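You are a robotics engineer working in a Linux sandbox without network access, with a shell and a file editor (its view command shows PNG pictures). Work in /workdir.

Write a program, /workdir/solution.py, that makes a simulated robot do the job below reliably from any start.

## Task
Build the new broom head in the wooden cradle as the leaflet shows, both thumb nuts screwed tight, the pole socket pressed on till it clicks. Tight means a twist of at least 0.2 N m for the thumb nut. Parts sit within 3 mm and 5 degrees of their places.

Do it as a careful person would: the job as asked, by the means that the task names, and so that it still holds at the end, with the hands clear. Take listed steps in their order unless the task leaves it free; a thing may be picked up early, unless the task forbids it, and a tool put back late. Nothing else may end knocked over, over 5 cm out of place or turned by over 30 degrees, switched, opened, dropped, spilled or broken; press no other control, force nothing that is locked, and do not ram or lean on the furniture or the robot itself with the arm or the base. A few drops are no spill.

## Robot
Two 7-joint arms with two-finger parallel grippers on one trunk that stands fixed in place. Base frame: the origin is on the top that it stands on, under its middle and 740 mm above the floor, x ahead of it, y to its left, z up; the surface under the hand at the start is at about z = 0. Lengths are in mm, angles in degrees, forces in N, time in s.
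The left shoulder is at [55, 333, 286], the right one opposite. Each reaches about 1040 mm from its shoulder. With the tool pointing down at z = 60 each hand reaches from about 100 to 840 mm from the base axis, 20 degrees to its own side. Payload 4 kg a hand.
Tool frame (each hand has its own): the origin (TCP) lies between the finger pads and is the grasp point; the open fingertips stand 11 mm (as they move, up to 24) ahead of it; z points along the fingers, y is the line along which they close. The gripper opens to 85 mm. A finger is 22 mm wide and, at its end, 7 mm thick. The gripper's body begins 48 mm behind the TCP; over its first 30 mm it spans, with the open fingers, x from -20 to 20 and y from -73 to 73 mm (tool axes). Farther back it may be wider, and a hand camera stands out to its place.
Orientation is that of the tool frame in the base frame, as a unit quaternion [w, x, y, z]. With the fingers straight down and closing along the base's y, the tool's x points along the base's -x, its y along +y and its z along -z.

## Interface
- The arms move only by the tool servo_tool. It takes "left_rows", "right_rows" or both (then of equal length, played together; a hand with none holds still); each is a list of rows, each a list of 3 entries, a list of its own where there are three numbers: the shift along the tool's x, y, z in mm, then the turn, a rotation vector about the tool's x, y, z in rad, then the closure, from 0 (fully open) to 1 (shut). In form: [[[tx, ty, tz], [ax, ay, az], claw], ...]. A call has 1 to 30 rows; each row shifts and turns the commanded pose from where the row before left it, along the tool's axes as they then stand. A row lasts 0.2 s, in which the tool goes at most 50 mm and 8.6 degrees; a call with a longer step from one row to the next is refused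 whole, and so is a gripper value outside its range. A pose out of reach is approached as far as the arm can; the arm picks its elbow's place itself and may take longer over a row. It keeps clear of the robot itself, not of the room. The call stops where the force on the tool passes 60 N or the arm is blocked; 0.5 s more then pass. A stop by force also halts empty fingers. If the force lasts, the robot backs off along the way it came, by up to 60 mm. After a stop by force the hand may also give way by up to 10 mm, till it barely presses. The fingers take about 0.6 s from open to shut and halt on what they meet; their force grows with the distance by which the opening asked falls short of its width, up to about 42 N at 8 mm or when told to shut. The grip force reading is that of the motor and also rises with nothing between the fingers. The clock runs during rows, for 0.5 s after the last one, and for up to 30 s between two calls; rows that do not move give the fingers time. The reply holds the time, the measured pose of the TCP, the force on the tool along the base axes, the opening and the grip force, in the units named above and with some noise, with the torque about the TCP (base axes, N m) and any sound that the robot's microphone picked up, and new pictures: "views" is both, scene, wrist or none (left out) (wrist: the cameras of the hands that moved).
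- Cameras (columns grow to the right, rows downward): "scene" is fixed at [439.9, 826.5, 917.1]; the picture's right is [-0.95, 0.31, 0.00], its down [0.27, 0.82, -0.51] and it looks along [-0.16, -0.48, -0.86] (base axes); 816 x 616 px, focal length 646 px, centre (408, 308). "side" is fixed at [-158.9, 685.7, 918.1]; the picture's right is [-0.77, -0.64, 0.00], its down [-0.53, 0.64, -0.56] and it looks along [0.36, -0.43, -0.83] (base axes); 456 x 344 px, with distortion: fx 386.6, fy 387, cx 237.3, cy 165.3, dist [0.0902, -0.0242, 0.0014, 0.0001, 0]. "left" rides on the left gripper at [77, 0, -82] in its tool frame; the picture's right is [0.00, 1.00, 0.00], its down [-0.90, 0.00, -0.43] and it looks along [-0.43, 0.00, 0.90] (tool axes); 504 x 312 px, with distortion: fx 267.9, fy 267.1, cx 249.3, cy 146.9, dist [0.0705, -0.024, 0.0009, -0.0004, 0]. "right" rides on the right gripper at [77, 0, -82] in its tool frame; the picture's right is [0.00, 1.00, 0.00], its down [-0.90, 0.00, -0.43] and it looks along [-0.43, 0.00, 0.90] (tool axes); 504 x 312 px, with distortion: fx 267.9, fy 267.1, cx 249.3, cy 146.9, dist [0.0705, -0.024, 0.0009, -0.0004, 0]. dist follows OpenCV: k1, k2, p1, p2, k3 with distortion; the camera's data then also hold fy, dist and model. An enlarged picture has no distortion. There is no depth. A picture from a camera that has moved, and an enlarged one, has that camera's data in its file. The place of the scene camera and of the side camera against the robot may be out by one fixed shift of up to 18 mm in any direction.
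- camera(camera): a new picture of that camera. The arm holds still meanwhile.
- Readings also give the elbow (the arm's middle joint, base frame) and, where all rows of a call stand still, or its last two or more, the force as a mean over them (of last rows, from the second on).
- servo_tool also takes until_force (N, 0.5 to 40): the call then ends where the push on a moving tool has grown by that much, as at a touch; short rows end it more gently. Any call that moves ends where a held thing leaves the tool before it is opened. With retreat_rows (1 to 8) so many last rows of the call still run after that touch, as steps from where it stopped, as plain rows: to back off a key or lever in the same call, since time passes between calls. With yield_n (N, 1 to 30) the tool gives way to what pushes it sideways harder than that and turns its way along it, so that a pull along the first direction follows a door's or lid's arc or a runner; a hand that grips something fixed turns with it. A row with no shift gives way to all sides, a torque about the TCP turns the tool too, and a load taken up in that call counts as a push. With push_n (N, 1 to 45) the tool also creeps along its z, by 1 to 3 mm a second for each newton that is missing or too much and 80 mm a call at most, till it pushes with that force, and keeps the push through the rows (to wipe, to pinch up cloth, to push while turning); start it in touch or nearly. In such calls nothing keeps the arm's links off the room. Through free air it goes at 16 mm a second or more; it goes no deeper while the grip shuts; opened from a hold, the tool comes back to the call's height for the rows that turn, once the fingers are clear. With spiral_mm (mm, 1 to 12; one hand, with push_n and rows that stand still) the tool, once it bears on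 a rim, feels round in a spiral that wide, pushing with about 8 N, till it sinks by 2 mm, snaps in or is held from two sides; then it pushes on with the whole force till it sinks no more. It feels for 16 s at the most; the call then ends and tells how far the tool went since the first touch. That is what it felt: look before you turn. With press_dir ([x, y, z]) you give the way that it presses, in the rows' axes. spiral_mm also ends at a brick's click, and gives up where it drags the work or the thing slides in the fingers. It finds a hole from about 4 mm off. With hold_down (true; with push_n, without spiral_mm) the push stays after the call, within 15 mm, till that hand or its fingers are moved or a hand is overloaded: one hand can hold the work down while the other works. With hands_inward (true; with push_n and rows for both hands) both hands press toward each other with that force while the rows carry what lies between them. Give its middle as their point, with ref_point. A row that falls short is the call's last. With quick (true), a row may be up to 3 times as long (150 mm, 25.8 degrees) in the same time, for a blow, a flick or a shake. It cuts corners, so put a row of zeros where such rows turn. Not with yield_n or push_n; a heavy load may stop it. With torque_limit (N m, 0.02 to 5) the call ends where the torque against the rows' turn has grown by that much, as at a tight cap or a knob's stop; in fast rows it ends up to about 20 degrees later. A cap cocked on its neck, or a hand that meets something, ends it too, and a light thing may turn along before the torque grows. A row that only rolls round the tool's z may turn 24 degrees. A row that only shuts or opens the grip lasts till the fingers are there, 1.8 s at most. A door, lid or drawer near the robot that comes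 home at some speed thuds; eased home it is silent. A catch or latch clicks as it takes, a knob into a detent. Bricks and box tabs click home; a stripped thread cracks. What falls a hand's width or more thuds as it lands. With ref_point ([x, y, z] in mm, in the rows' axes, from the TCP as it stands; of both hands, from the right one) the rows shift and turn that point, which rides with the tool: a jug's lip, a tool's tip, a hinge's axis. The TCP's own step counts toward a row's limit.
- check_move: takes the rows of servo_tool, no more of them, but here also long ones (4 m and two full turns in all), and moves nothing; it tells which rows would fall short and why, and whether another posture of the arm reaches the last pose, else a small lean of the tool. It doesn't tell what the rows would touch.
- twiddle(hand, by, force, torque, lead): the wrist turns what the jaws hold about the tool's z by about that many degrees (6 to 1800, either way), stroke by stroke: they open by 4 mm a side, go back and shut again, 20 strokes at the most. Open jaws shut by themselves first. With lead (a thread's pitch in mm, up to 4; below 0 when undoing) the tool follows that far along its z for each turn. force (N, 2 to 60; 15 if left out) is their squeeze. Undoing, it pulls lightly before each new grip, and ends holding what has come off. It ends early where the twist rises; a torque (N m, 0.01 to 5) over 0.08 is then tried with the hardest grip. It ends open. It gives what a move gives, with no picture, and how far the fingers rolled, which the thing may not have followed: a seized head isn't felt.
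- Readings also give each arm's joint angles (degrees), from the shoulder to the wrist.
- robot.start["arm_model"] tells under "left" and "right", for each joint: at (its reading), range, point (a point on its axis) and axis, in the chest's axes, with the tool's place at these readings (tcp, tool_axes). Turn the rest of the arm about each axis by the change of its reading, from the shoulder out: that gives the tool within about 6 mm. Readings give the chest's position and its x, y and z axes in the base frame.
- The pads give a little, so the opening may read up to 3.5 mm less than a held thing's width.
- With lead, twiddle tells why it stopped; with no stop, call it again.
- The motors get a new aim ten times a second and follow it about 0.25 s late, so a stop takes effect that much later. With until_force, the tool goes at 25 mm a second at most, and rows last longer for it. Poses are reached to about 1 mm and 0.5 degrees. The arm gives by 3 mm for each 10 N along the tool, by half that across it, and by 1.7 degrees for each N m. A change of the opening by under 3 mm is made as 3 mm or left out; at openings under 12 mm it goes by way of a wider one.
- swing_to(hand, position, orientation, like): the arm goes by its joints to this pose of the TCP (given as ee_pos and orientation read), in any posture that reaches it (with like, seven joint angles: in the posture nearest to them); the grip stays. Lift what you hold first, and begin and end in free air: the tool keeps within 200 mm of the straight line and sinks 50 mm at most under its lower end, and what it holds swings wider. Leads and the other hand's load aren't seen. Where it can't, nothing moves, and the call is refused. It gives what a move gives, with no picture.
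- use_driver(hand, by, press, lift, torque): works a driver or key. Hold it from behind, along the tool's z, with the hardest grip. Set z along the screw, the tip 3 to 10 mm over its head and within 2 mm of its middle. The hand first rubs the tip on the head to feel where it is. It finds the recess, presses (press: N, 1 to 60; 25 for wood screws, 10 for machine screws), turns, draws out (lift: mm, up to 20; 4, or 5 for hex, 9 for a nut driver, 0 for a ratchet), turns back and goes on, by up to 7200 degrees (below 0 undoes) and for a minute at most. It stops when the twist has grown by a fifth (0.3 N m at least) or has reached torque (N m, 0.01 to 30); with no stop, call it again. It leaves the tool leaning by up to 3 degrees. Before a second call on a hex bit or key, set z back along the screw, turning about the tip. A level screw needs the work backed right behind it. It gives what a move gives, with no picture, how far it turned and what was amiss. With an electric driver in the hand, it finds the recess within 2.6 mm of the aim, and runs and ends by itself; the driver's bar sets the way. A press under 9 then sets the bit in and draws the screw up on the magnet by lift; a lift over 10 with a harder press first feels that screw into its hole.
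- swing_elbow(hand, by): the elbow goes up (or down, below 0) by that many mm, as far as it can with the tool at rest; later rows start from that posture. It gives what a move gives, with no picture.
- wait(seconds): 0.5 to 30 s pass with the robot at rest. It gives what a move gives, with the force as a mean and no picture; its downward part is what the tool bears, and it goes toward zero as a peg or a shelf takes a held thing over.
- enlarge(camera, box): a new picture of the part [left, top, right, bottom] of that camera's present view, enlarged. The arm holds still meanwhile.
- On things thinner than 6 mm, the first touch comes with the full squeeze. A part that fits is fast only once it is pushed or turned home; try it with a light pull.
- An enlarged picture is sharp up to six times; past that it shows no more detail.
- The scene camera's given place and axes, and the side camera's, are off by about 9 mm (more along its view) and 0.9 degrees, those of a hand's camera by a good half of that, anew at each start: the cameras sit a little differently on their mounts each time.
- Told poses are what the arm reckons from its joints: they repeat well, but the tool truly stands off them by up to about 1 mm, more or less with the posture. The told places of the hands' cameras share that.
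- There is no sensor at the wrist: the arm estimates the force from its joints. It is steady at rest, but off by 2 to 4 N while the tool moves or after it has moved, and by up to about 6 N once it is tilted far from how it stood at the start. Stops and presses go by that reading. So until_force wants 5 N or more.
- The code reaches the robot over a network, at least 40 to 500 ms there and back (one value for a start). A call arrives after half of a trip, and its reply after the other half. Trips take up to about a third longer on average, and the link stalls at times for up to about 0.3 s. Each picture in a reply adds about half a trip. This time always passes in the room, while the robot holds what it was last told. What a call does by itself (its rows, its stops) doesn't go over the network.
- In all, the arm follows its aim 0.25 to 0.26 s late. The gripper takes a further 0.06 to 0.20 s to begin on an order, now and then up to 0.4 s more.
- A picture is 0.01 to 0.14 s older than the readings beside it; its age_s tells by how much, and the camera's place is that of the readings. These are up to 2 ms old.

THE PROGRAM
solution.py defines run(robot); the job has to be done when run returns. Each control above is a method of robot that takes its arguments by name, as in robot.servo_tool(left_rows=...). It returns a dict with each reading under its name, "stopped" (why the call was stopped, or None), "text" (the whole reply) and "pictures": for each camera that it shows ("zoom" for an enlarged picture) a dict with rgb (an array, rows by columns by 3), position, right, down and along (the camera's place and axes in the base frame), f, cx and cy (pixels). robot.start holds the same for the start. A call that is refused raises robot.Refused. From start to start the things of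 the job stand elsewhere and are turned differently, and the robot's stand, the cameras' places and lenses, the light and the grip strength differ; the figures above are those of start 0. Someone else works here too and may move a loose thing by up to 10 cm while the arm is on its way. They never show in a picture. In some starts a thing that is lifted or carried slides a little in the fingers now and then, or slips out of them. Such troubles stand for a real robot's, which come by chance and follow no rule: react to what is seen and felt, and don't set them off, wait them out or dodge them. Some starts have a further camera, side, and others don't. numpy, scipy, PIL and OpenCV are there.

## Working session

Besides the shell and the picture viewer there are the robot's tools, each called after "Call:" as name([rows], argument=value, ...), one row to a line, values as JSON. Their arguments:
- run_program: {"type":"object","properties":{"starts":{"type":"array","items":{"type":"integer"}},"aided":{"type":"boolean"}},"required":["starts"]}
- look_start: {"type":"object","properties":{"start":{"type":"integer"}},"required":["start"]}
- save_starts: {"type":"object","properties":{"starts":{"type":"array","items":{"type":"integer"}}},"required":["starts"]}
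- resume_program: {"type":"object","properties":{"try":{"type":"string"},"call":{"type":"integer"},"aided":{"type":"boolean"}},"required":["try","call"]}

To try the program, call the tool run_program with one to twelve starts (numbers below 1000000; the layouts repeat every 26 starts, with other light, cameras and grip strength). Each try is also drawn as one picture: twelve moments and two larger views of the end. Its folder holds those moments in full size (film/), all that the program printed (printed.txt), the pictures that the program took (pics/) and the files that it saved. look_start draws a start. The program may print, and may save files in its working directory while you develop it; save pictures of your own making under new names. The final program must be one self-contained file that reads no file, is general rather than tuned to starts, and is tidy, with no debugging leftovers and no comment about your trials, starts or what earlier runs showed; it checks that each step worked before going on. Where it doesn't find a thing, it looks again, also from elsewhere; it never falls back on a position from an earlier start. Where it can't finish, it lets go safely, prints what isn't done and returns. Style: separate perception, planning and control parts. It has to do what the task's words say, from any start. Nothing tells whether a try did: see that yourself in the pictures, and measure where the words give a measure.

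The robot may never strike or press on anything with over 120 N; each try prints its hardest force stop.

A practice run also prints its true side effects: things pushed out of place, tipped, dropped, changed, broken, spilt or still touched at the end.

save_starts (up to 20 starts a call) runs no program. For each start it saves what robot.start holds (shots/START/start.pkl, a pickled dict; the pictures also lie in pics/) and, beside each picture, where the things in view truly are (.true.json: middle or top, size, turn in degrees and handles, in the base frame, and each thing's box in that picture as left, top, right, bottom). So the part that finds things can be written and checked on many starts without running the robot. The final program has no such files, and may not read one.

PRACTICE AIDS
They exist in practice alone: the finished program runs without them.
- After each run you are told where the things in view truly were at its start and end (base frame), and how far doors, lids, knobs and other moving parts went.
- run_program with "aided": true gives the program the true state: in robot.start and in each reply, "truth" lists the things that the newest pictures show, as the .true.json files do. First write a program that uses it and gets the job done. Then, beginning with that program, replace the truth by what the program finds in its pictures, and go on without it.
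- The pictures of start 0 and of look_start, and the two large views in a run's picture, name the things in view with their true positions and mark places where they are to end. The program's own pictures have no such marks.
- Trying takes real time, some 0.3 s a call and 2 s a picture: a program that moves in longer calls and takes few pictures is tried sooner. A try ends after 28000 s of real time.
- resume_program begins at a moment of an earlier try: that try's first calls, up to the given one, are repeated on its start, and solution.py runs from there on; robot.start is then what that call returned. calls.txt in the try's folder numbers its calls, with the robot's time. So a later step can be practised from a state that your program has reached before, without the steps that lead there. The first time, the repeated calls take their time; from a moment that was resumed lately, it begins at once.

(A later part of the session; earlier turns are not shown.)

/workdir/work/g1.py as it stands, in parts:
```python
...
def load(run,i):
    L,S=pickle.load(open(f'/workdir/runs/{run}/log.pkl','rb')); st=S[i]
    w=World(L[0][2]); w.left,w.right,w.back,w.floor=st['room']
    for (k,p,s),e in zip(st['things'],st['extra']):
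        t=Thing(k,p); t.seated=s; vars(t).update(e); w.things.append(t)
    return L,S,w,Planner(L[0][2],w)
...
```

```bash
cd /workdir && ls work | head -80 && wc -l src/*.py && diff -ru work/src_v12 src | head -400
```

```text
a.py
a.txt
all0.png
all1.png
b.py
b.txt
build.sh
c.py
cal25.py
cases
cases.py
ce.py
dev.py
df2.py
df3.py
dimfit.py
ed.py
es.py
ev.py
ex_base.py
exp0.py
exp1.py
exp2.py
exp3.py
exp4.py
exp5.py
exp_close.py
exp_survey.py
far.py
fars
fd.py
ff.py
fit1.pkl
fit2.pkl
fp.py
fq.py
fr.py
g1.py
g2.py
g3.py
hooks.py
ih.py
jumps.py
lay.png
lay.py
lc.py
leaf.png
lib.py
lineups.pkl
lk.py
lu.png
lu.py
lu2.py
lu3.py
lu4.py
lu5.py
lu6.py
lu7.py
lu_nut.png
lu_socket.png
lw.py
m.png
m1.png
m2.png
mont.py
ms.py
ms2.py
na.py
nb.sh
nn.py
np.py
nutfit.py
nutfit2.py
pp.py
pv.py
q1.py
q10.py
q2.py
q3.py
q4.py
   205 src/00_geometry.py
   194 src/10_parts.py
   403 src/20_perception.py
   288 src/25_fallen.py
   257 src/30_planning.py
   448 src/35_grasps.py
   206 src/40_control.py
   246 src/50_scout.py
   498 src/60_job.py
  2745 total
diff -ru work/src_v12/10_parts.py src/10_parts.py
--- work/src_v12/10_parts.py	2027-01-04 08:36:06.659527985 +0000
+++ src/10_parts.py	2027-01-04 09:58:12.069971751 +0000
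@@ -95,7 +95,7 @@
              + [Grip((x, 0, 68), 8.8, cost=5) for x in (-70, -45, 45, 70)],
     "block": [Grip((0, 0, 52), 67.4, cost=1, closing=ALONG), Grip((0, 0, 28), 64.4, cost=3, closing=ALONG),
               Grip((0, 0, 83), 35.4, cost=4, closing=ALONG, offsets=(0, *ASIDE)), Grip((0, 0, 20), 8.8, cost=3)],
-    "nut": [Grip((0, 0, 9), 26.8, 2.5, 1, offsets=ASIDE), Grip((0, 0, 8), 26.8, cost=2, offsets=(0, *ASIDE)),
+    "nut": [Grip((0, 0, 9), 26.8, 2.5, 1, offsets=ASIDE), Grip((0, 0, 8), 26.8, cost=2, offsets=(0, *ASIDE, -8, 8)),
             Grip((0, 0, 8), 16, cost=3, closing=UPWARD, offsets=(0, *ASIDE))],
     "socket": [Grip((0, 0, 24), 30, cost=2), Grip((0, 0, 45), 28.4, 4, 2),
                Grip((0, 0, 30), 60, cost=3, closing=UPWARD, offsets=(0, *ASIDE))]}
diff -ru work/src_v12/30_planning.py src/30_planning.py
--- work/src_v12/30_planning.py	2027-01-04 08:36:06.660167106 +0000
+++ src/30_planning.py	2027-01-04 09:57:23.791587210 +0000
@@ -134,16 +134,17 @@
         tool, upper, lower = self.chains[hand].place(joints)
         return np.r_[self.chains[hand].column, upper[0], lower[0], carry_balls(tool, hand_balls(width))[0]]
 
-    def surroundings(self, hand, without=(), other_joints=PARKED, other_width=85):
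-        """What an arm has to keep clear of: balls of the robot, and things."""
-        return np.r_[MAST_BALLS, self.body(other_hand(hand), other_joints, other_width)], self.world.besides(*without)
+    def surroundings(self, hand, without=(), other_joints=PARKED, other_width=85, margin=8):
+        """What an arm has to keep clear of: balls of the robot, grown by a margin, and things."""
+        robot = np.r_[MAST_BALLS, self.body(other_hand(hand), other_joints, other_width)]
+        return robot + (0, 0, 0, margin), self.world.besides(*without)
 
     def _room_gap(self, balls, surroundings):
         robot, things = surroundings
         centres, radii = balls[..., :3], balls[..., 3]
         back, left, right = self.world.walls()
         gap = np.minimum.reduce([back - centres[..., 0], left - centres[..., 1], centres[..., 1] - right]) - radii
-        gap = np.minimum(gap, gap_between(balls, robot) - 8)
+        gap = np.minimum(gap, gap_between(balls, robot))
         for thing in things:
             local = carry(inverse(thing.pose), centres)
             near = (np.maximum(thing.shape.low - local, local - thing.shape.high).max(-1) - radii
@@ -168,17 +169,18 @@
         gap, tools = self._arm_gap(hand, joints, balls, surroundings)
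         return np.minimum(gap, np.minimum(*self._hand_gaps(hand, tools, balls, surroundings)).min(1))
 
-    def hand_gap(self, hand, poses, balls, surroundings):
-        """The least gap round the hand behind its fingers, over all the tool poses."""
-        return np.minimum(*self._hand_gaps(hand, np.array(poses), balls[balls[:, 2] < -45], surroundings)).min()
+    def least_gaps(self, hand, poses, balls, surroundings):
+        """The least gaps, over all the tool poses, round the whole hand and round its body behind the fingers."""
+        gaps, heights = self._hand_gaps(hand, np.array(poses), balls, surroundings)
+        fingers = balls[:, 2] > -45
+        body_gap = np.minimum(gaps, heights)[:, ~fingers].min()
+        return min(body_gap, gaps[:, fingers].min() + 2), body_gap
 
     def postures(self, hand, poses, balls, surroundings, least_gap=2.0):
         """Costs and joint angles, at the first pose, of the postures that can go through all the poses."""
         nothing = np.zeros(0), np.zeros((0, 7))
-        gaps, heights = self._hand_gaps(hand, np.array(poses), balls, surroundings)
-        fingers = balls[:, 2] > -45
-        hand_gap = np.minimum(gaps, heights)[:, ~fingers].min()
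-        if min(hand_gap, gaps[:, fingers].min() + 2) < least_gap:
+        hand_gap, body_gap = self.least_gaps(hand, poses, balls, surroundings)
+        if hand_gap < least_gap:
             return nothing
         joints = np.array([self.chains[hand].solve(pose) for pose in poses])
         joints = joints[:, np.isfinite(joints).all((0, 2))]
@@ -190,7 +192,7 @@
         cost = (size[:, 2] / 60) ** 2 + (size[:, 4] / 100) ** 2 + (np.maximum(size[:, 6] - 110, 0) / 30) ** 2
         cost += (np.maximum(25 - np.abs(joints[..., 5]).min(0), 0) / 10) ** 2
         cost += (np.maximum(size[:, 3] - 136, 0) / 5) ** 2 + (np.maximum(35 - joints[..., 3].min(0), 0) / 15) ** 2
-        cost += sum(6 * np.maximum(1 - each / self.WANTED_GAP, 0) ** 2 for each in (gap, hand_gap))
+        cost += sum(6 * np.maximum(1 - each / self.WANTED_GAP, 0) ** 2 for each in (gap, body_gap))
         return cost[gap > least_gap], joints[0, gap > least_gap]
 
     def way(self, hand, start, goal, balls, surroundings):
diff -ru work/src_v12/35_grasps.py src/35_grasps.py
--- work/src_v12/35_grasps.py	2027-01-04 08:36:06.660729586 +0000
+++ src/35_grasps.py	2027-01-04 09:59:30.229132775 +0000
@@ -23,28 +23,29 @@
 
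     @property
     def balls(self):
-        return hand_balls(opening_for(self.width))
+        return hand_balls(opening_for(self.width) if self.width else 0)
 
 
 class Reach(NamedTuple):
-    """How a hand gets to a part: its grasp, and the posture in which it first stands back from it."""
+    """How a hand gets to a part: its grasp, the posture in which it first stands back, and the shifts that follow."""
     cost: float
-    hand: str
-    grasp: Grasp
-    joints: np.ndarray
+    hand: str = None
+    grasp: Grasp = None
+    joints: np.ndarray = None
+    lift: list = ()
 
 
 def opening_for(width):
     return min(width + 16, 85.0)
 
 
-def closing_directions(thing, grip):
-    """The lines along which the fingers may close on a thing as it lies."""
+def closing_directions(thing, grip, step):
+    """The lines along which the fingers may close on a thing as it lies, some degrees apart."""
     axis = thing.pose[:3, 2]
     if thing.kind not in ROUND or grip.closing is UPWARD:
         lines = [thing.pose[:3, :3] @ grip.closing]
     elif abs(axis[2]) > 0.7:
-        lines = [thing.pose[:3, :3] @ turn("z", heading)[:3, 0] for heading in range(0, 180, 30)]
+        lines = [thing.pose[:3, :3] @ turn("z", heading)[:3, 0] for heading in range(0, 180, step)]
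     else:
         lines = [Rotation.from_rotvec(axis * roll, degrees=True).apply(unit(np.cross(axis, UPWARD)))
                  for roll in (0, -12, 12, -24, 24)]
@@ -77,12 +78,12 @@
     return None
 
 
-def grasps(thing, grips, supports=(), most_slant=65):
-    """The ways to hold a thing as it lies by these grips."""
+def grasps(thing, grips, supports=(), most_slant=65, step=15):
+    """The ways to hold a thing as it lies by these grips, with tilts a step apart."""
     found = []
     for grip in grips:
-        for across, tilt, offset in itertools.product(closing_directions(thing, grip), range(-180, 180, 15),
-                                                      grip.offsets):
+        for across, tilt, offset in itertools.product(closing_directions(thing, grip, 2 * step),
+                                                      range(-180, 180, step), grip.offsets):
             ahead = unit(np.cross(across, -UPWARD))
             tips = (pose_of(np.c_[ahead, across, np.cross(ahead, across)], carry(thing.pose, grip.point))
                     @ turn("y", tilt) @ shift(offset))
@@ -150,7 +151,7 @@
     spots = carry(thing.pose, thing.shape.balls()[:, :3])
     spots = spots[np.unique((spots - thing.middle)[:, :2] // 22, axis=0, return_index=True)[1]]
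     heights = np.arange(thing.corners[:, 2].max() + 10, 2, -1)
-    for spot, heading, tilt in itertools.product(spots, range(0, 360, 30), (0, -25, 25, -45, 45)):
+    for spot, heading, tilt in itertools.product(spots, range(0, 360, 15), (0, -18, 18, -32, 32, -45, 45)):
         tool = shift(*spot[:2]) @ turn("z", heading) @ DOWN @ turn("y", tilt) @ shift(z=-fingertip(0))
         placed = carry(tool, balls[:, :3]) + heights[:, None, None] * UPWARD
         gaps = thing.shape.distance(carry(inverse(thing.pose), placed)) - balls[:, 3]
@@ -168,17 +169,20 @@
     return (thing.shape.distance(moved) - balls[:, 3]).min()
 
 
-def drag_ways(thing, world):
-    """Level shifts along which a thing can be drawn without meeting others, by the room that they leave it."""
-    points, rated = carry(thing.pose, thing.shape.points[::3]) + 2 * UPWARD, []
-    for distance, heading in itertools.product((30, 55, 80), range(0, 360, 20)):
+def drag_ways(thing, planner):
+    """Level shifts along which a thing can be drawn without meeting anything, by the room that they leave it."""
+    world, points, rated = planner.world, carry(thing.pose, thing.shape.points[::3]) + 2 * UPWARD, []
+    stands = np.concatenate([MAST_BALLS, *(chain.column for chain in planner.chains.values())])
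+    for distance, heading in itertools.product((30, 55, 80, 120), range(0, 360, 20)):
         way = distance * turn("z", heading)[:3, 0]
         moved = points + np.linspace(0 * way, way, 12)[:, None]
-        gaps = np.min([other.shape.distance(carry(inverse(other.pose), moved)) for other in world.besides(thing)], 0)
         x, y = moved[..., 0], moved[..., 1]
-        gaps = np.min([gaps, x - 130, world.back - x, world.left - y, y - world.right], (0, 2))
-        if gaps.min() > min(gaps[0], 0) - 1:
-            rated.append((min(gaps[-1], 50) - 0.1 * np.linalg.norm((thing.middle + way - MEETING_POINTS[0])[:2]), way))
+        gaps = [other.shape.distance(carry(inverse(other.pose), moved)) for other in world.besides(thing)]
+        gaps += [gap_between(np.dstack([moved, 0 * x]), stands), x, world.back - x, world.left - y, y - world.right]
+        gaps = np.min(gaps, 2)
+        if (gaps.min(1) > np.minimum(gaps[:, 0], 0) - 1).all():
+            remoteness = np.linalg.norm((thing.middle + way - MEETING_POINTS[0])[:2])
+            rated.append((np.minimum(gaps[:, -1], 60).sum() - 0.1 * remoteness - 0.08 * distance, way))
     return [way for _, way in sorted(rated, key=lambda pair: -pair[0])]
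 
 
@@ -253,8 +257,9 @@
 
     def __init__(self, planner, thing, seat, riders=()):
         self.planner, self.thing, self.seats = planner, thing, seat_variants(thing.kind, seat)
-        self.surroundings = {hand: planner.surroundings(hand, [thing, *riders]) for hand in HANDS}
-        self.landing_costs = {}
+        self.surroundings = {hand: planner.surroundings(hand, [thing, *riders], margin=-1 if thing.fallen else 8)
+                             for hand in HANDS}
+        self.landing_costs, self.grasp_choices = {}, {}
 
     def landing_cost(self, hand, grasp, goals):
         keys = []
@@ -272,19 +277,35 @@
         tool = pose @ grasp.pose
         poses = [tool @ shift(z=-LOOK_BACK), tool, *(shift(*step) @ tool for step in lift)]
         costs, joints = self.planner.postures(hand, poses, grasp.balls, surroundings)
-        return Reach(grasp.cost + costs.min(), hand, grasp, joints[costs.argmin()]) if len(costs) else UNREACHABLE
+        return Reach(grasp.cost + costs.min(), hand, grasp, joints[costs.argmin()], lift) if len(costs) else UNREACHABLE
+
+    def has_room(self, thing, grasp):
+        poses = [thing.pose @ grasp.pose @ shift(z=-back) for back in (0, LOOK_BACK)]
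+        return any(self.planner.least_gaps(hand, poses, grasp.balls, self.surroundings[hand])[0] > 2 for hand in HANDS)
+
+    def grasp_choice(self, thing):
+        """The grasps that there is room for as the part lies. In a tight spot they are sought in finer steps."""
+        world, key = self.planner.world, thing.pose.tobytes()
+        if key not in self.grasp_choices:
+            rescue, supports = (RESCUE_GRIPS[thing.kind], neighbours(thing, world, 5)) if thing.fallen else ([], [])
+            for step in (15, 5) if thing.fallen and thing.pose is self.thing.pose else (15,):
+                options = unspent(grasps(thing, GRIPS[thing.kind] + rescue, supports, step=step), thing, world)
+                self.grasp_choices[key] = [grasp for grasp in options if self.has_room(thing, grasp)]
+                if len(self.grasp_choices[key]) > 20:
+                    break
+        return self.grasp_choices[key]
 
     def pick(self, thing, least_onward, onward, hand_costs):
         """The easiest pick of the part as it lies, given a lower bound and the cost of going on from a grasp."""
-        world, best = self.planner.world, UNREACHABLE
-        rescue, supports = (RESCUE_GRIPS[thing.kind], neighbours(thing, world, 5)) if thing.fallen else ([], [])
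-        options = [(grasp.cost + least_onward(grasp), grasp)
-                   for grasp in unspent(grasps(thing, GRIPS[thing.kind] + rescue, supports), thing, world)]
-        lift = lift_way(thing, world)
+        options = [(grasp.cost + least_onward(grasp), grasp) for grasp in self.grasp_choice(thing)]
+        lift, best = lift_way(thing, self.planner.world), UNREACHABLE
         for (least, grasp), hand in itertools.product(sorted(options, key=lambda option: option[0])[:240], HANDS):
             if least >= best.cost:
                 break
             reach = self.reach(hand, grasp, thing.pose, self.surroundings[hand], lift)
+            if not reach.hand and thing.fallen and thing.kind in ROUND:
+                backward = [-100 * (thing.pose @ grasp.pose)[:3, 2]]
+                reach = self.reach(hand, grasp, thing.pose, self.surroundings[hand], backward)
             if reach.cost + least - grasp.cost < best.cost:
                 best = easiest([best, reach._replace(cost=reach.cost + hand_costs[hand] + onward(hand, grasp))])
         return best
@@ -360,10 +381,22 @@
         thing.fallen = self.thing.fallen
         return bool(self.pick(thing, lambda _: 0, lambda *_: 0, dict.fromkeys(HANDS, 0)).hand)
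 
+    def by_lifting_out(self, hand_costs):
+        """A plan to set the part down just as it lies where the fingers have room, or None."""
+        thing = self.thing
+        for x, y in free_spots(thing, self.planner.world):
+            level = shift(*-thing.middle[:2], -thing.corners[:, 2].min()) @ thing.pose
+            goals = [shift(x, y) @ turn("z", heading) @ level for heading in range(0, 360, 45)]
+            reach = self.pick_for(thing, goals, hand_costs)
+            if reach.hand:
+                return Plan(reach, "table", goals)
+        return None
+
     def by_dragging(self):
         """A plan to draw the part out to where the fingers have room, or None."""
-        thing, options = self.thing, bearings(self.thing)
-        ways = drag_ways(thing, self.planner.world)[:16]
+        thing = self.thing
+        options = [grasp for grasp in bearings(thing) if self.has_room(thing, grasp)]
+        ways = drag_ways(thing, self.planner)[:16]
         for way in sorted(ways, key=lambda way: not self.can_pick(shift(*way) @ thing.pose)):
             best = UNREACHABLE
             costed = [grasp._replace(cost=grasp.cost + 0.7 * (8 + slip(thing, grasp, way))) for grasp in options]
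@@ -385,11 +418,11 @@
                 way_round = self.by_way_of_other_hand(hand_costs, limit)
             plan = way_round or plan
         if thing.fallen and not plan.reach.hand:
-            return self.by_dragging() or plan
+            return self.by_lifting_out(hand_costs) or self.by_dragging() or plan
         return plan
 
 
-UNREACHABLE = Reach(np.inf, None, None, None)
+UNREACHABLE = Reach(np.inf)
 
 
 def easiest(reaches):
@@ -402,7 +435,7 @@
     tools = [shift(*thing.pose[:3, 3]) @ shift(z=height) @ turn("z", heading) @ DOWN for heading in range(0, 360, 30)]
     for hand in HANDS:
         surroundings = planner.surroundings(hand, [thing])
-        crowding = max(0.0, planner.WANTED_GAP - planner.hand_gap(hand, tools, hand_balls(width), surroundings))
+        crowding = max(0.0, planner.WANTED_GAP - planner.least_gaps(hand, tools, hand_balls(width), surroundings)[1])
         for tool in tools:
             costs, joints = planner.postures(hand, [tool @ shift(z=-LOOK_BACK), tool], hand_balls(width), surroundings)
             if len(costs):
diff -ru work/src_v12/60_job.py src/60_job.py
--- work/src_v12/60_job.py	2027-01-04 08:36:06.660573176 +0000
+++ src/60_job.py	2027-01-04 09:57:23.796746203 +0000
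@@ -81,7 +81,7 @@
         self.world.grips.append(self.thing.pose @ reach.grasp.pose)
         self.close_on(self.thing, reach)
         self.thing.origins.append(self.thing.pose)
-        self.lift(lift_way(self.thing, self.world))
+        self.lift(reach.lift)
 
     def lift(self, way):
         """Raises the held part by the shifts of a way, gently at first."""
```

```bash
cd /workdir && python3 - <<'E'
import pickle,glob
p=glob.glob('runs/066*/log.pkl')[0]
L=pickle.load(open(p,'rb'))
print(type(L),len(L))
e=L[0]
print(type(e), e.keys() if isinstance(e,dict) else [type(x) for x in e])
E
cat work/g1.py; cat runs/066*/notes.txt | head -60
```

```text
<class 'tuple'> 2
<class 'list'> [<class 'tuple'>, <class 'tuple'>, <class 'tuple'>, <class 'tuple'>, <class 'tuple'>, <class 'tuple'>, <class 'tuple'>, <class 'tuple'>, <class 'tuple'>, <class 'tuple'>, <class 'tuple'>, <class 'tuple'>, <class 'tuple'>, <class 'tuple'>, <class 'tuple'>, <class 'tuple'>, <class 'tuple'>, <class 'tuple'>, <class 'tuple'>, <class 'tuple'>, <class 'tuple'>, <class 'tuple'>, <class 'tuple'>, <class 'tuple'>, <class 'tuple'>, <class 'tuple'>, <class 'tuple'>, <class 'tuple'>, <class 'tuple'>, <class 'tuple'>, <class 'tuple'>, <class 'tuple'>, <class 'tuple'>, <class 'tuple'>, <class 'tuple'>, <class 'tuple'>, <class 'tuple'>, <class 'tuple'>, <class 'tuple'>, <class 'tuple'>, <class 'tuple'>, <class 'tuple'>, <class 'tuple'>, <class 'tuple'>, <class 'tuple'>, <class 'tuple'>, <class 'tuple'>, <class 'tuple'>, <class 'tuple'>, <class 'tuple'>, <class 'tuple'>, <class 'tuple'>, <class 'tuple'>, <class 'tuple'>, <class 'tuple'>, <class 'tuple'>, <class 'tuple'>, <class 'tuple'>, <class 'tuple'>, <class 'tuple'>, <class 'tuple'>, <class 'tuple'>, <class 'tuple'>, <class 'tuple'>, <class 'tuple'>,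 <class 'tuple'>, <class 'tuple'>, <class 'tuple'>, <class 'tuple'>, <class 'tuple'>, <class 'tuple'>, <class 'tuple'>, <class 'tuple'>, <class 'tuple'>, <class 'tuple'>, <class 'tuple'>, <class 'tuple'>, <class 'tuple'>, <class 'tuple'>, <class 'tuple'>, <class 'tuple'>, <class 'tuple'>, <class 'tuple'>, <class 'tuple'>, <class 'tuple'>, <class 'tuple'>, <class 'tuple'>, <class 'tuple'>, <class 'tuple'>, <class 'tuple'>, <class 'tuple'>, <class 'tuple'>, <class 'tuple'>, <class 'tuple'>, <class 'tuple'>, <class 'tuple'>, <class 'tuple'>, <class 'tuple'>, <class 'tuple'>, <class 'tuple'>, <class 'tuple'>, <class 'tuple'>, <class 'tuple'>, <class 'tuple'>, <class 'tuple'>, <class 'tuple'>, <class 'tuple'>, <class 'tuple'>, <class 'tuple'>, <class 'tuple'>, <class 'tuple'>, <class 'tuple'>, <class 'tuple'>, <class 'tuple'>, <class 'tuple'>, <class 'tuple'>, <class 'tuple'>, <class 'tuple'>, <class 'tuple'>, <class 'tuple'>, <class 'tuple'>, <class 'tuple'>, <class 'tuple'>, <class 'tuple'>, <class 'tuple'>, <class 'tuple'>, <class 'tuple'>, <class 'tuple'>, <class 'tuple'>, <class 'tuple'>, <class 'tuple'>, <class 'tuple'>, <class 'tuple'>, <class 'tuple'>, <class 'tuple'>, <class 'tuple'>, <class 'tuple'>, <class 'tuple'>, <class 'tuple'>, <class 'tuple'>, <class 'tuple'>, <class 'tuple'>, <class 'tuple'>, <class 'tuple'>, <class 'tuple'>, <class 'tuple'>, <class 'tuple'>, <class 'tuple'>, <class 'tuple'>, <class 'tuple'>, <class 'tuple'>, <class 'tuple'>, <class 'tuple'>, <class 'tuple'>, <class 'tuple'>, <class 'tuple'>, <class 'tuple'>, <class 'tuple'>, <class 'tuple'>, <class 'tuple'>, <class 'tuple'>, <class 'tuple'>, <class 'tuple'>, <class 'tuple'>, <class 'tuple'>, <class 'tuple'>, <class 'tuple'>, <class 'tuple'>, <class 'tuple'>, <class 'tuple'>, <class 'tuple'>,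 <class 'tuple'>, <class 'tuple'>, <class 'tuple'>, <class 'tuple'>, <class 'tuple'>, <class 'tuple'>, <class 'tuple'>, <class 'tuple'>, <class 'tuple'>, <class 'tuple'>, <class 'tuple'>, <class 'tuple'>, <class 'tuple'>, <class 'tuple'>, <class 'tuple'>, <class 'tuple'>, <class 'tuple'>, <class 'tuple'>, <class 'tuple'>, <class 'tuple'>, <class 'tuple'>, <class 'tuple'>, <class 'tuple'>, <class 'tuple'>, <class 'tuple'>, <class 'tuple'>, <class 'tuple'>, <class 'tuple'>, <class 'tuple'>, <class 'tuple'>, <class 'tuple'>, <class 'tuple'>, <class 'tuple'>, <class 'tuple'>, <class 'tuple'>, <class 'tuple'>, <class 'tuple'>, <class 'tuple'>, <class 'tuple'>, <class 'tuple'>, <class 'tuple'>, <class 'tuple'>, <class 'tuple'>, <class 'tuple'>, <class 'tuple'>, <class 'tuple'>, <class 'tuple'>, <class 'tuple'>, <class 'tuple'>, <class 'tuple'>, <class 'tuple'>, <class 'tuple'>, <class 'tuple'>, <class 'tuple'>, <class 'tuple'>, <class 'tuple'>, <class 'tuple'>, <class 'tuple'>, <class 'tuple'>, <class 'tuple'>, <class 'tuple'>, <class 'tuple'>, <class 'tuple'>, <class 'tuple'>, <class 'tuple'>, <class 'tuple'>, <class 'tuple'>, <class 'tuple'>, <class 'tuple'>, <class 'tuple'>, <class 'tuple'>, <class 'tuple'>, <class 'tuple'>, <class 'tuple'>, <class 'tuple'>, <class 'tuple'>, <class 'tuple'>, <class 'tuple'>, <class 'tuple'>, <class 'tuple'>, <class 'tuple'>, <class 'tuple'>, <class 'tuple'>, <class 'tuple'>, <class 'tuple'>, <class 'tuple'>, <class 'tuple'>, <class 'tuple'>, <class 'tuple'>, <class 'tuple'>, <class 'tuple'>, <class 'tuple'>, <class 'tuple'>, <class 'tuple'>, <class 'tuple'>, <class 'tuple'>, <class 'tuple'>, <class 'tuple'>, <class 'tuple'>, <class 'tuple'>, <class 'tuple'>, <class 'tuple'>, <class 'tuple'>, <class 'tuple'>, <class 'tuple'>, <class 'tuple'>,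 <class 'tuple'>, <class 'tuple'>, <class 'tuple'>, <class 'tuple'>, <class 'tuple'>, <class 'tuple'>, <class 'tuple'>, <class 'tuple'>, <class 'tuple'>, <class 'tuple'>, <class 'tuple'>, <class 'tuple'>, <class 'tuple'>, <class 'tuple'>, <class 'tuple'>, <class 'tuple'>, <class 'tuple'>, <class 'tuple'>, <class 'tuple'>, <class 'tuple'>, <class 'tuple'>, <class 'tuple'>, <class 'tuple'>, <class 'tuple'>, <class 'tuple'>, <class 'tuple'>, <class 'tuple'>, <class 'tuple'>, <class 'tuple'>, <class 'tuple'>, <class 'tuple'>, <class 'tuple'>, <class 'tuple'>, <class 'tuple'>, <class 'tuple'>, <class 'tuple'>, <class 'tuple'>, <class 'tuple'>, <class 'tuple'>, <class 'tuple'>, <class 'tuple'>, <class 'tuple'>, <class 'tuple'>, <class 'tuple'>, <class 'tuple'>, <class 'tuple'>, <class 'tuple'>, <class 'tuple'>, <class 'tuple'>, <class 'tuple'>, <class 'tuple'>, <class 'tuple'>, <class 'tuple'>, <class 'tuple'>, <class 'tuple'>, <class 'tuple'>, <class 'tuple'>, <class 'tuple'>, <class 'tuple'>, <class 'tuple'>, <class 'tuple'>, <class 'tuple'>, <class 'tuple'>, <class 'tuple'>, <class 'tuple'>, <class 'tuple'>, <class 'tuple'>, <class 'tuple'>, <class 'tuple'>, <class 'tuple'>, <class 'tuple'>, <class 'tuple'>, <class 'tuple'>, <class 'tuple'>, <class 'tuple'>, <class 'tuple'>, <class 'tuple'>, <class 'tuple'>, <class 'tuple'>, <class 'tuple'>, <class 'tuple'>, <class 'tuple'>, <class 'tuple'>, <class 'tuple'>, <class 'tuple'>, <class 'tuple'>, <class 'tuple'>, <class 'tuple'>, <class 'tuple'>, <class 'tuple'>, <class 'tuple'>, <class 'tuple'>, <class 'tuple'>, <class 'tuple'>, <class 'tuple'>, <class 'tuple'>, <class 'tuple'>, <class 'tuple'>, <class 'tuple'>, <class 'tuple'>, <class 'tuple'>, <class 'tuple'>, <class 'tuple'>, <class 'tuple'>, <class 'tuple'>, <class 'tuple'>,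 <class 'tuple'>, <class 'tuple'>, <class 'tuple'>, <class 'tuple'>, <class 'tuple'>, <class 'tuple'>, <class 'tuple'>, <class 'tuple'>, <class 'tuple'>, <class 'tuple'>, <class 'tuple'>, <class 'tuple'>, <class 'tuple'>, <class 'tuple'>, <class 'tuple'>, <class 'tuple'>, <class 'tuple'>, <class 'tuple'>, <class 'tuple'>, <class 'tuple'>, <class 'tuple'>, <class 'tuple'>, <class 'tuple'>, <class 'tuple'>, <class 'tuple'>, <class 'tuple'>, <class 'tuple'>, <class 'tuple'>, <class 'tuple'>, <class 'tuple'>, <class 'tuple'>, <class 'tuple'>, <class 'tuple'>, <class 'tuple'>, <class 'tuple'>, <class 'tuple'>, <class 'tuple'>, <class 'tuple'>, <class 'tuple'>, <class 'tuple'>, <class 'tuple'>, <class 'tuple'>, <class 'tuple'>, <class 'tuple'>, <class 'tuple'>, <class 'tuple'>, <class 'tuple'>, <class 'tuple'>, <class 'tuple'>, <class 'tuple'>, <class 'tuple'>, <class 'tuple'>, <class 'tuple'>, <class 'tuple'>, <class 'tuple'>, <class 'tuple'>, <class 'tuple'>, <class 'tuple'>, <class 'tuple'>, <class 'tuple'>, <class 'tuple'>, <class 'tuple'>, <class 'tuple'>, <class 'tuple'>, <class 'tuple'>, <class 'tuple'>, <class 'tuple'>, <class 'tuple'>, <class 'tuple'>, <class 'tuple'>, <class 'tuple'>, <class 'tuple'>, <class 'tuple'>, <class 'tuple'>, <class 'tuple'>, <class 'tuple'>, <class 'tuple'>, <class 'tuple'>, <class 'tuple'>, <class 'tuple'>, <class 'tuple'>, <class 'tuple'>, <class 'tuple'>, <class 'tuple'>, <class 'tuple'>, <class 'tuple'>, <class 'tuple'>, <class 'tuple'>, <class 'tuple'>, <class 'tuple'>, <class 'tuple'>, <class 'tuple'>, <class 'tuple'>, <class 'tuple'>, <class 'tuple'>, <class 'tuple'>, <class 'tuple'>, <class 'tuple'>, <class 'tuple'>, <class 'tuple'>, <class 'tuple'>, <class 'tuple'>, <class 'tuple'>, <class 'tuple'>, <class 'tuple'>, <class 'tuple'>,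 <class 'tuple'>, <class 'tuple'>, <class 'tuple'>, <class 'tuple'>, <class 'tuple'>, <class 'tuple'>, <class 'tuple'>, <class 'tuple'>, <class 'tuple'>, <class 'tuple'>, <class 'tuple'>, <class 'tuple'>, <class 'tuple'>, <class 'tuple'>, <class 'tuple'>, <class 'tuple'>, <class 'tuple'>, <class 'tuple'>, <class 'tuple'>, <class 'tuple'>, <class 'tuple'>, <class 'tuple'>, <class 'tuple'>, <class 'tuple'>, <class 'tuple'>, <class 'tuple'>, <class 'tuple'>, <class 'tuple'>, <class 'tuple'>, <class 'tuple'>, <class 'tuple'>, <class 'tuple'>, <class 'tuple'>, <class 'tuple'>, <class 'tuple'>, <class 'tuple'>, <class 'tuple'>, <class 'tuple'>, <class 'tuple'>, <class 'tuple'>, <class 'tuple'>, <class 'tuple'>, <class 'tuple'>, <class 'tuple'>, <class 'tuple'>, <class 'tuple'>, <class 'tuple'>, <class 'tuple'>, <class 'tuple'>, <class 'tuple'>, <class 'tuple'>, <class 'tuple'>, <class 'tuple'>, <class 'tuple'>]
import sys,pickle,time
sys.path.insert(0,'/workdir/work')
from lib import *
np.set_printoptions(precision=1,suppress=True,linewidth=200)
def load(run,i):
    L,S=pickle.load(open(f'/workdir/runs/{run}/log.pkl','rb')); st=S[i]
    w=World(L[0][2]); w.left,w.right,w.back,w.floor=st['room']
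    for (k,p,s),e in zip(st['things'],st['extra']):
        t=Thing(k,p); t.seated=s; vars(t).update(e); w.things.append(t)
    return L,S,w,Planner(L[0][2],w)
if __name__=='__main__':
    L,S,w,pl=load('064_start31008',336)
    for i in range(300,306): o=L[i][2]; print(i,o['right_ee_pos'],o['right_orientation'],o['right_gripper_width'],o['right_grip_force'],o['right_ft_force'])
    nut=w.loose('nut')[0]; seat=w.all('frame')[0].pose@shift(-102,0,43.5); print(nut.middle,seat[:3,3])
    H=Handling(pl,nut,seat); print('can pick',H.can_pick(nut.pose)); print(np.array(drag_ways(nut,pl)[:16]).T)
    print(len(bearings(nut)))
    t=time.time(); p=H.plan(dict.fromkeys(HANDS,0)); print(p.route,p.reach.hand,p.reach.cost,p.goals[0][:3,3],time.time()-t)
[335] plan table right 10.3 w26.8 25s
[343] inspect nut r True sup 0.79 mid [ 96.3 279.8   8.4] moved [ 0.9 -0.6  0.   0.   0.  -0. ] TRUE-EST [-1.3  0.2 -0.4] tilt 180/180
[346] inspect nut r True sup 0.72 mid [ 96.3 279.5   8.4] moved [ 0.2  0.2  0.   0.   0.  -0. ] TRUE-EST [-1.3  0.5 -0.4] tilt 180/180
[350] Error close_on off [ -0.3  -0.4 -19.3  -0.1   0.2  -0.1] w 0.0 26.8 tipz 19.9 grasp [  6.9  12.  -11.6  10.5 -18.1  59.4]
[350] pick TROUBLE the fingers did not close on the nut
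[350] bring TROUBLE the fingers did not close on the nut
[353] let_go 1
[360] examine cover r True sup 0.72 mid [201.1 210.2 109.5] moved [ 0.1 -0.3  0.9  0.5 -0.1  0.6] TRUE-EST [-1.1 -0.2 -0.5]
[380] make_sure [ 96.4 280.   10.4] -> 0.77 [ 95.5 279.8   8.5] TRUE-EST [-0.5  0.2 -0.5] tilt 180/180
[380] find_fallen nut True
[380] recover 
[380] plan other hand right 17.1 w26.8 20s
[387] inspect nut r True sup 0.79 mid [ 96.3 279.9   8.5] moved [ 0.6  0.5  0.  -0.   0.  -0. ] TRUE-EST [-1.3  0.1 -0.5] tilt 180/180
[390] inspect nut r True sup 0.76 mid [ 95.8 279.    8.5] moved [-1.   0.3 -0.  -0.   0.  -0. ] TRUE-EST [-0.8  1.  -0.5] tilt 180/180
[394] Error close_on off [  0.   -0.6 -18.7  -0.1   0.1   0.1] w 0.0 26.8 tipz 19.3 grasp [-10.6   8.9 -11.6  24.4  -8.9 138.2]
[394] pick TROUBLE the fingers did not close on the nut
[394] bring TROUBLE the fingers did not close on the nut
[397] let_go 1
[404] examine cover r True sup 0.64 mid [201.  210.3 109. ] moved [ 0.2 -0.4  0.4  0.  -0.1  0.3] TRUE-EST [-1.  -0.3  0. ]
[424] make_sure [ 97.  279.7   9.4] -> 0.82 [ 95.4 279.7   8.3] TRUE-EST [-0.4  0.3 -0.3] tilt 180/180
[424] find_fallen nut True
[424] recover 
[424] plan other hand right 21.3 w26.8 22s
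[431] inspect nut r True sup 0.77 mid [ 96.4 279.9   8.3] moved [ 1.   0.3  0.  -0.   0.  -0. ] TRUE-EST [-1.4  0.1 -0.3] tilt 180/180
[434] inspect nut r True sup 0.73 mid [ 96.3 279.8   8.3] moved [-0.1  0.1 -0.   0.   0.   0. ] TRUE-EST [-1.3  0.2 -0.3] tilt 180/180
[438] Error close_on off [ -0.4  -0.3 -28.7  -0.    0.    0. ] w 0.0 26.8 tipz 28.8 grasp [ -5.4   9.3 -11.6  20.9 -12.1 118.6]
[438] pick TROUBLE the fingers did not close on the nut
[438] bring TROUBLE the fingers did not close on the nut
[441] let_go 1
[448] examine cover r True sup 0.71 mid [201.2 210.3 109.2] moved [ 0.2 -0.5  0.7  0.4 -0.1  0.5] TRUE-EST [-1.2 -0.3 -0.2]
[468] make_sure [ 96.4 280.   10.5] -> 0.78 [ 95.3 279.8   8. ] TRUE-EST [-0.3  0.2 -0. ] tilt 180/180
[468] find_fallen nut True
[468] recover 
[468] plan table right 19.3 w26.8 20s
[474] inspect nut r True sup 0.79 mid [ 96.2 280.4   8. ] moved [-0.5 -0.9 -0.   0.  -0.   0. ] TRUE-EST [-1.2 -0.4 -0. ] tilt 180/180
[477] inspect nut r True sup 0.74 mid [ 96.1 279.9   8. ] moved [ 0.4  0.1  0.   0.  -0.   0. ] TRUE-EST [-1.1  0.1 -0. ] tilt 180/180
[481] Error close_on off [  0.1  -0.1 -22.1   0.1  -0.1  -0. ] w 0.0 26.8 tipz 22.3 grasp [ 15.5   2.7 -11.9   1.7 -20.    9.9]
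[481] pick TROUBLE the fingers did not close on the nut
[481] bring TROUBLE the fingers did not close on the nut
[484] let_go 1
[491] examine cover r True sup 0.62 mid [201.1 210.3 109. ] moved [ 0.2 -0.5  0.4 -0.  -0.1  0.3] TRUE-EST [-1.1 -0.3 -0. ]
[511] make_sure [ 97.2 279.7   9.2] -> 0.83 [ 95.2 279.8   8.4] TRUE-EST [-0.2  0.2 -0.4] tilt 180/180
[511] find_fallen nut True
[511] recover 
[511] plan drag right 20.4 w0 53s
[513] bring TROUBLE no way was found for the right arm
[513] let_go 1
[521] examine cover r True sup 0.63 mid [201.1 210.5 109.2] moved [ 0.4 -0.5  0.6 -0.1 -0.2  0.4] TRUE-EST [-1.1 -0.5 -0.2]
[540] make_sure [ 97.6 279.5   8.9] -> 0.78 [ 95.3 279.8   8.3] TRUE-EST [-0.3  0.2 -0.3] tilt 180/180
[540] find_fallen nut True
[540] recover 
[540] plan drag right 20.4 w0 54s
[542] bring TROUBLE no way was found for the right arm
```

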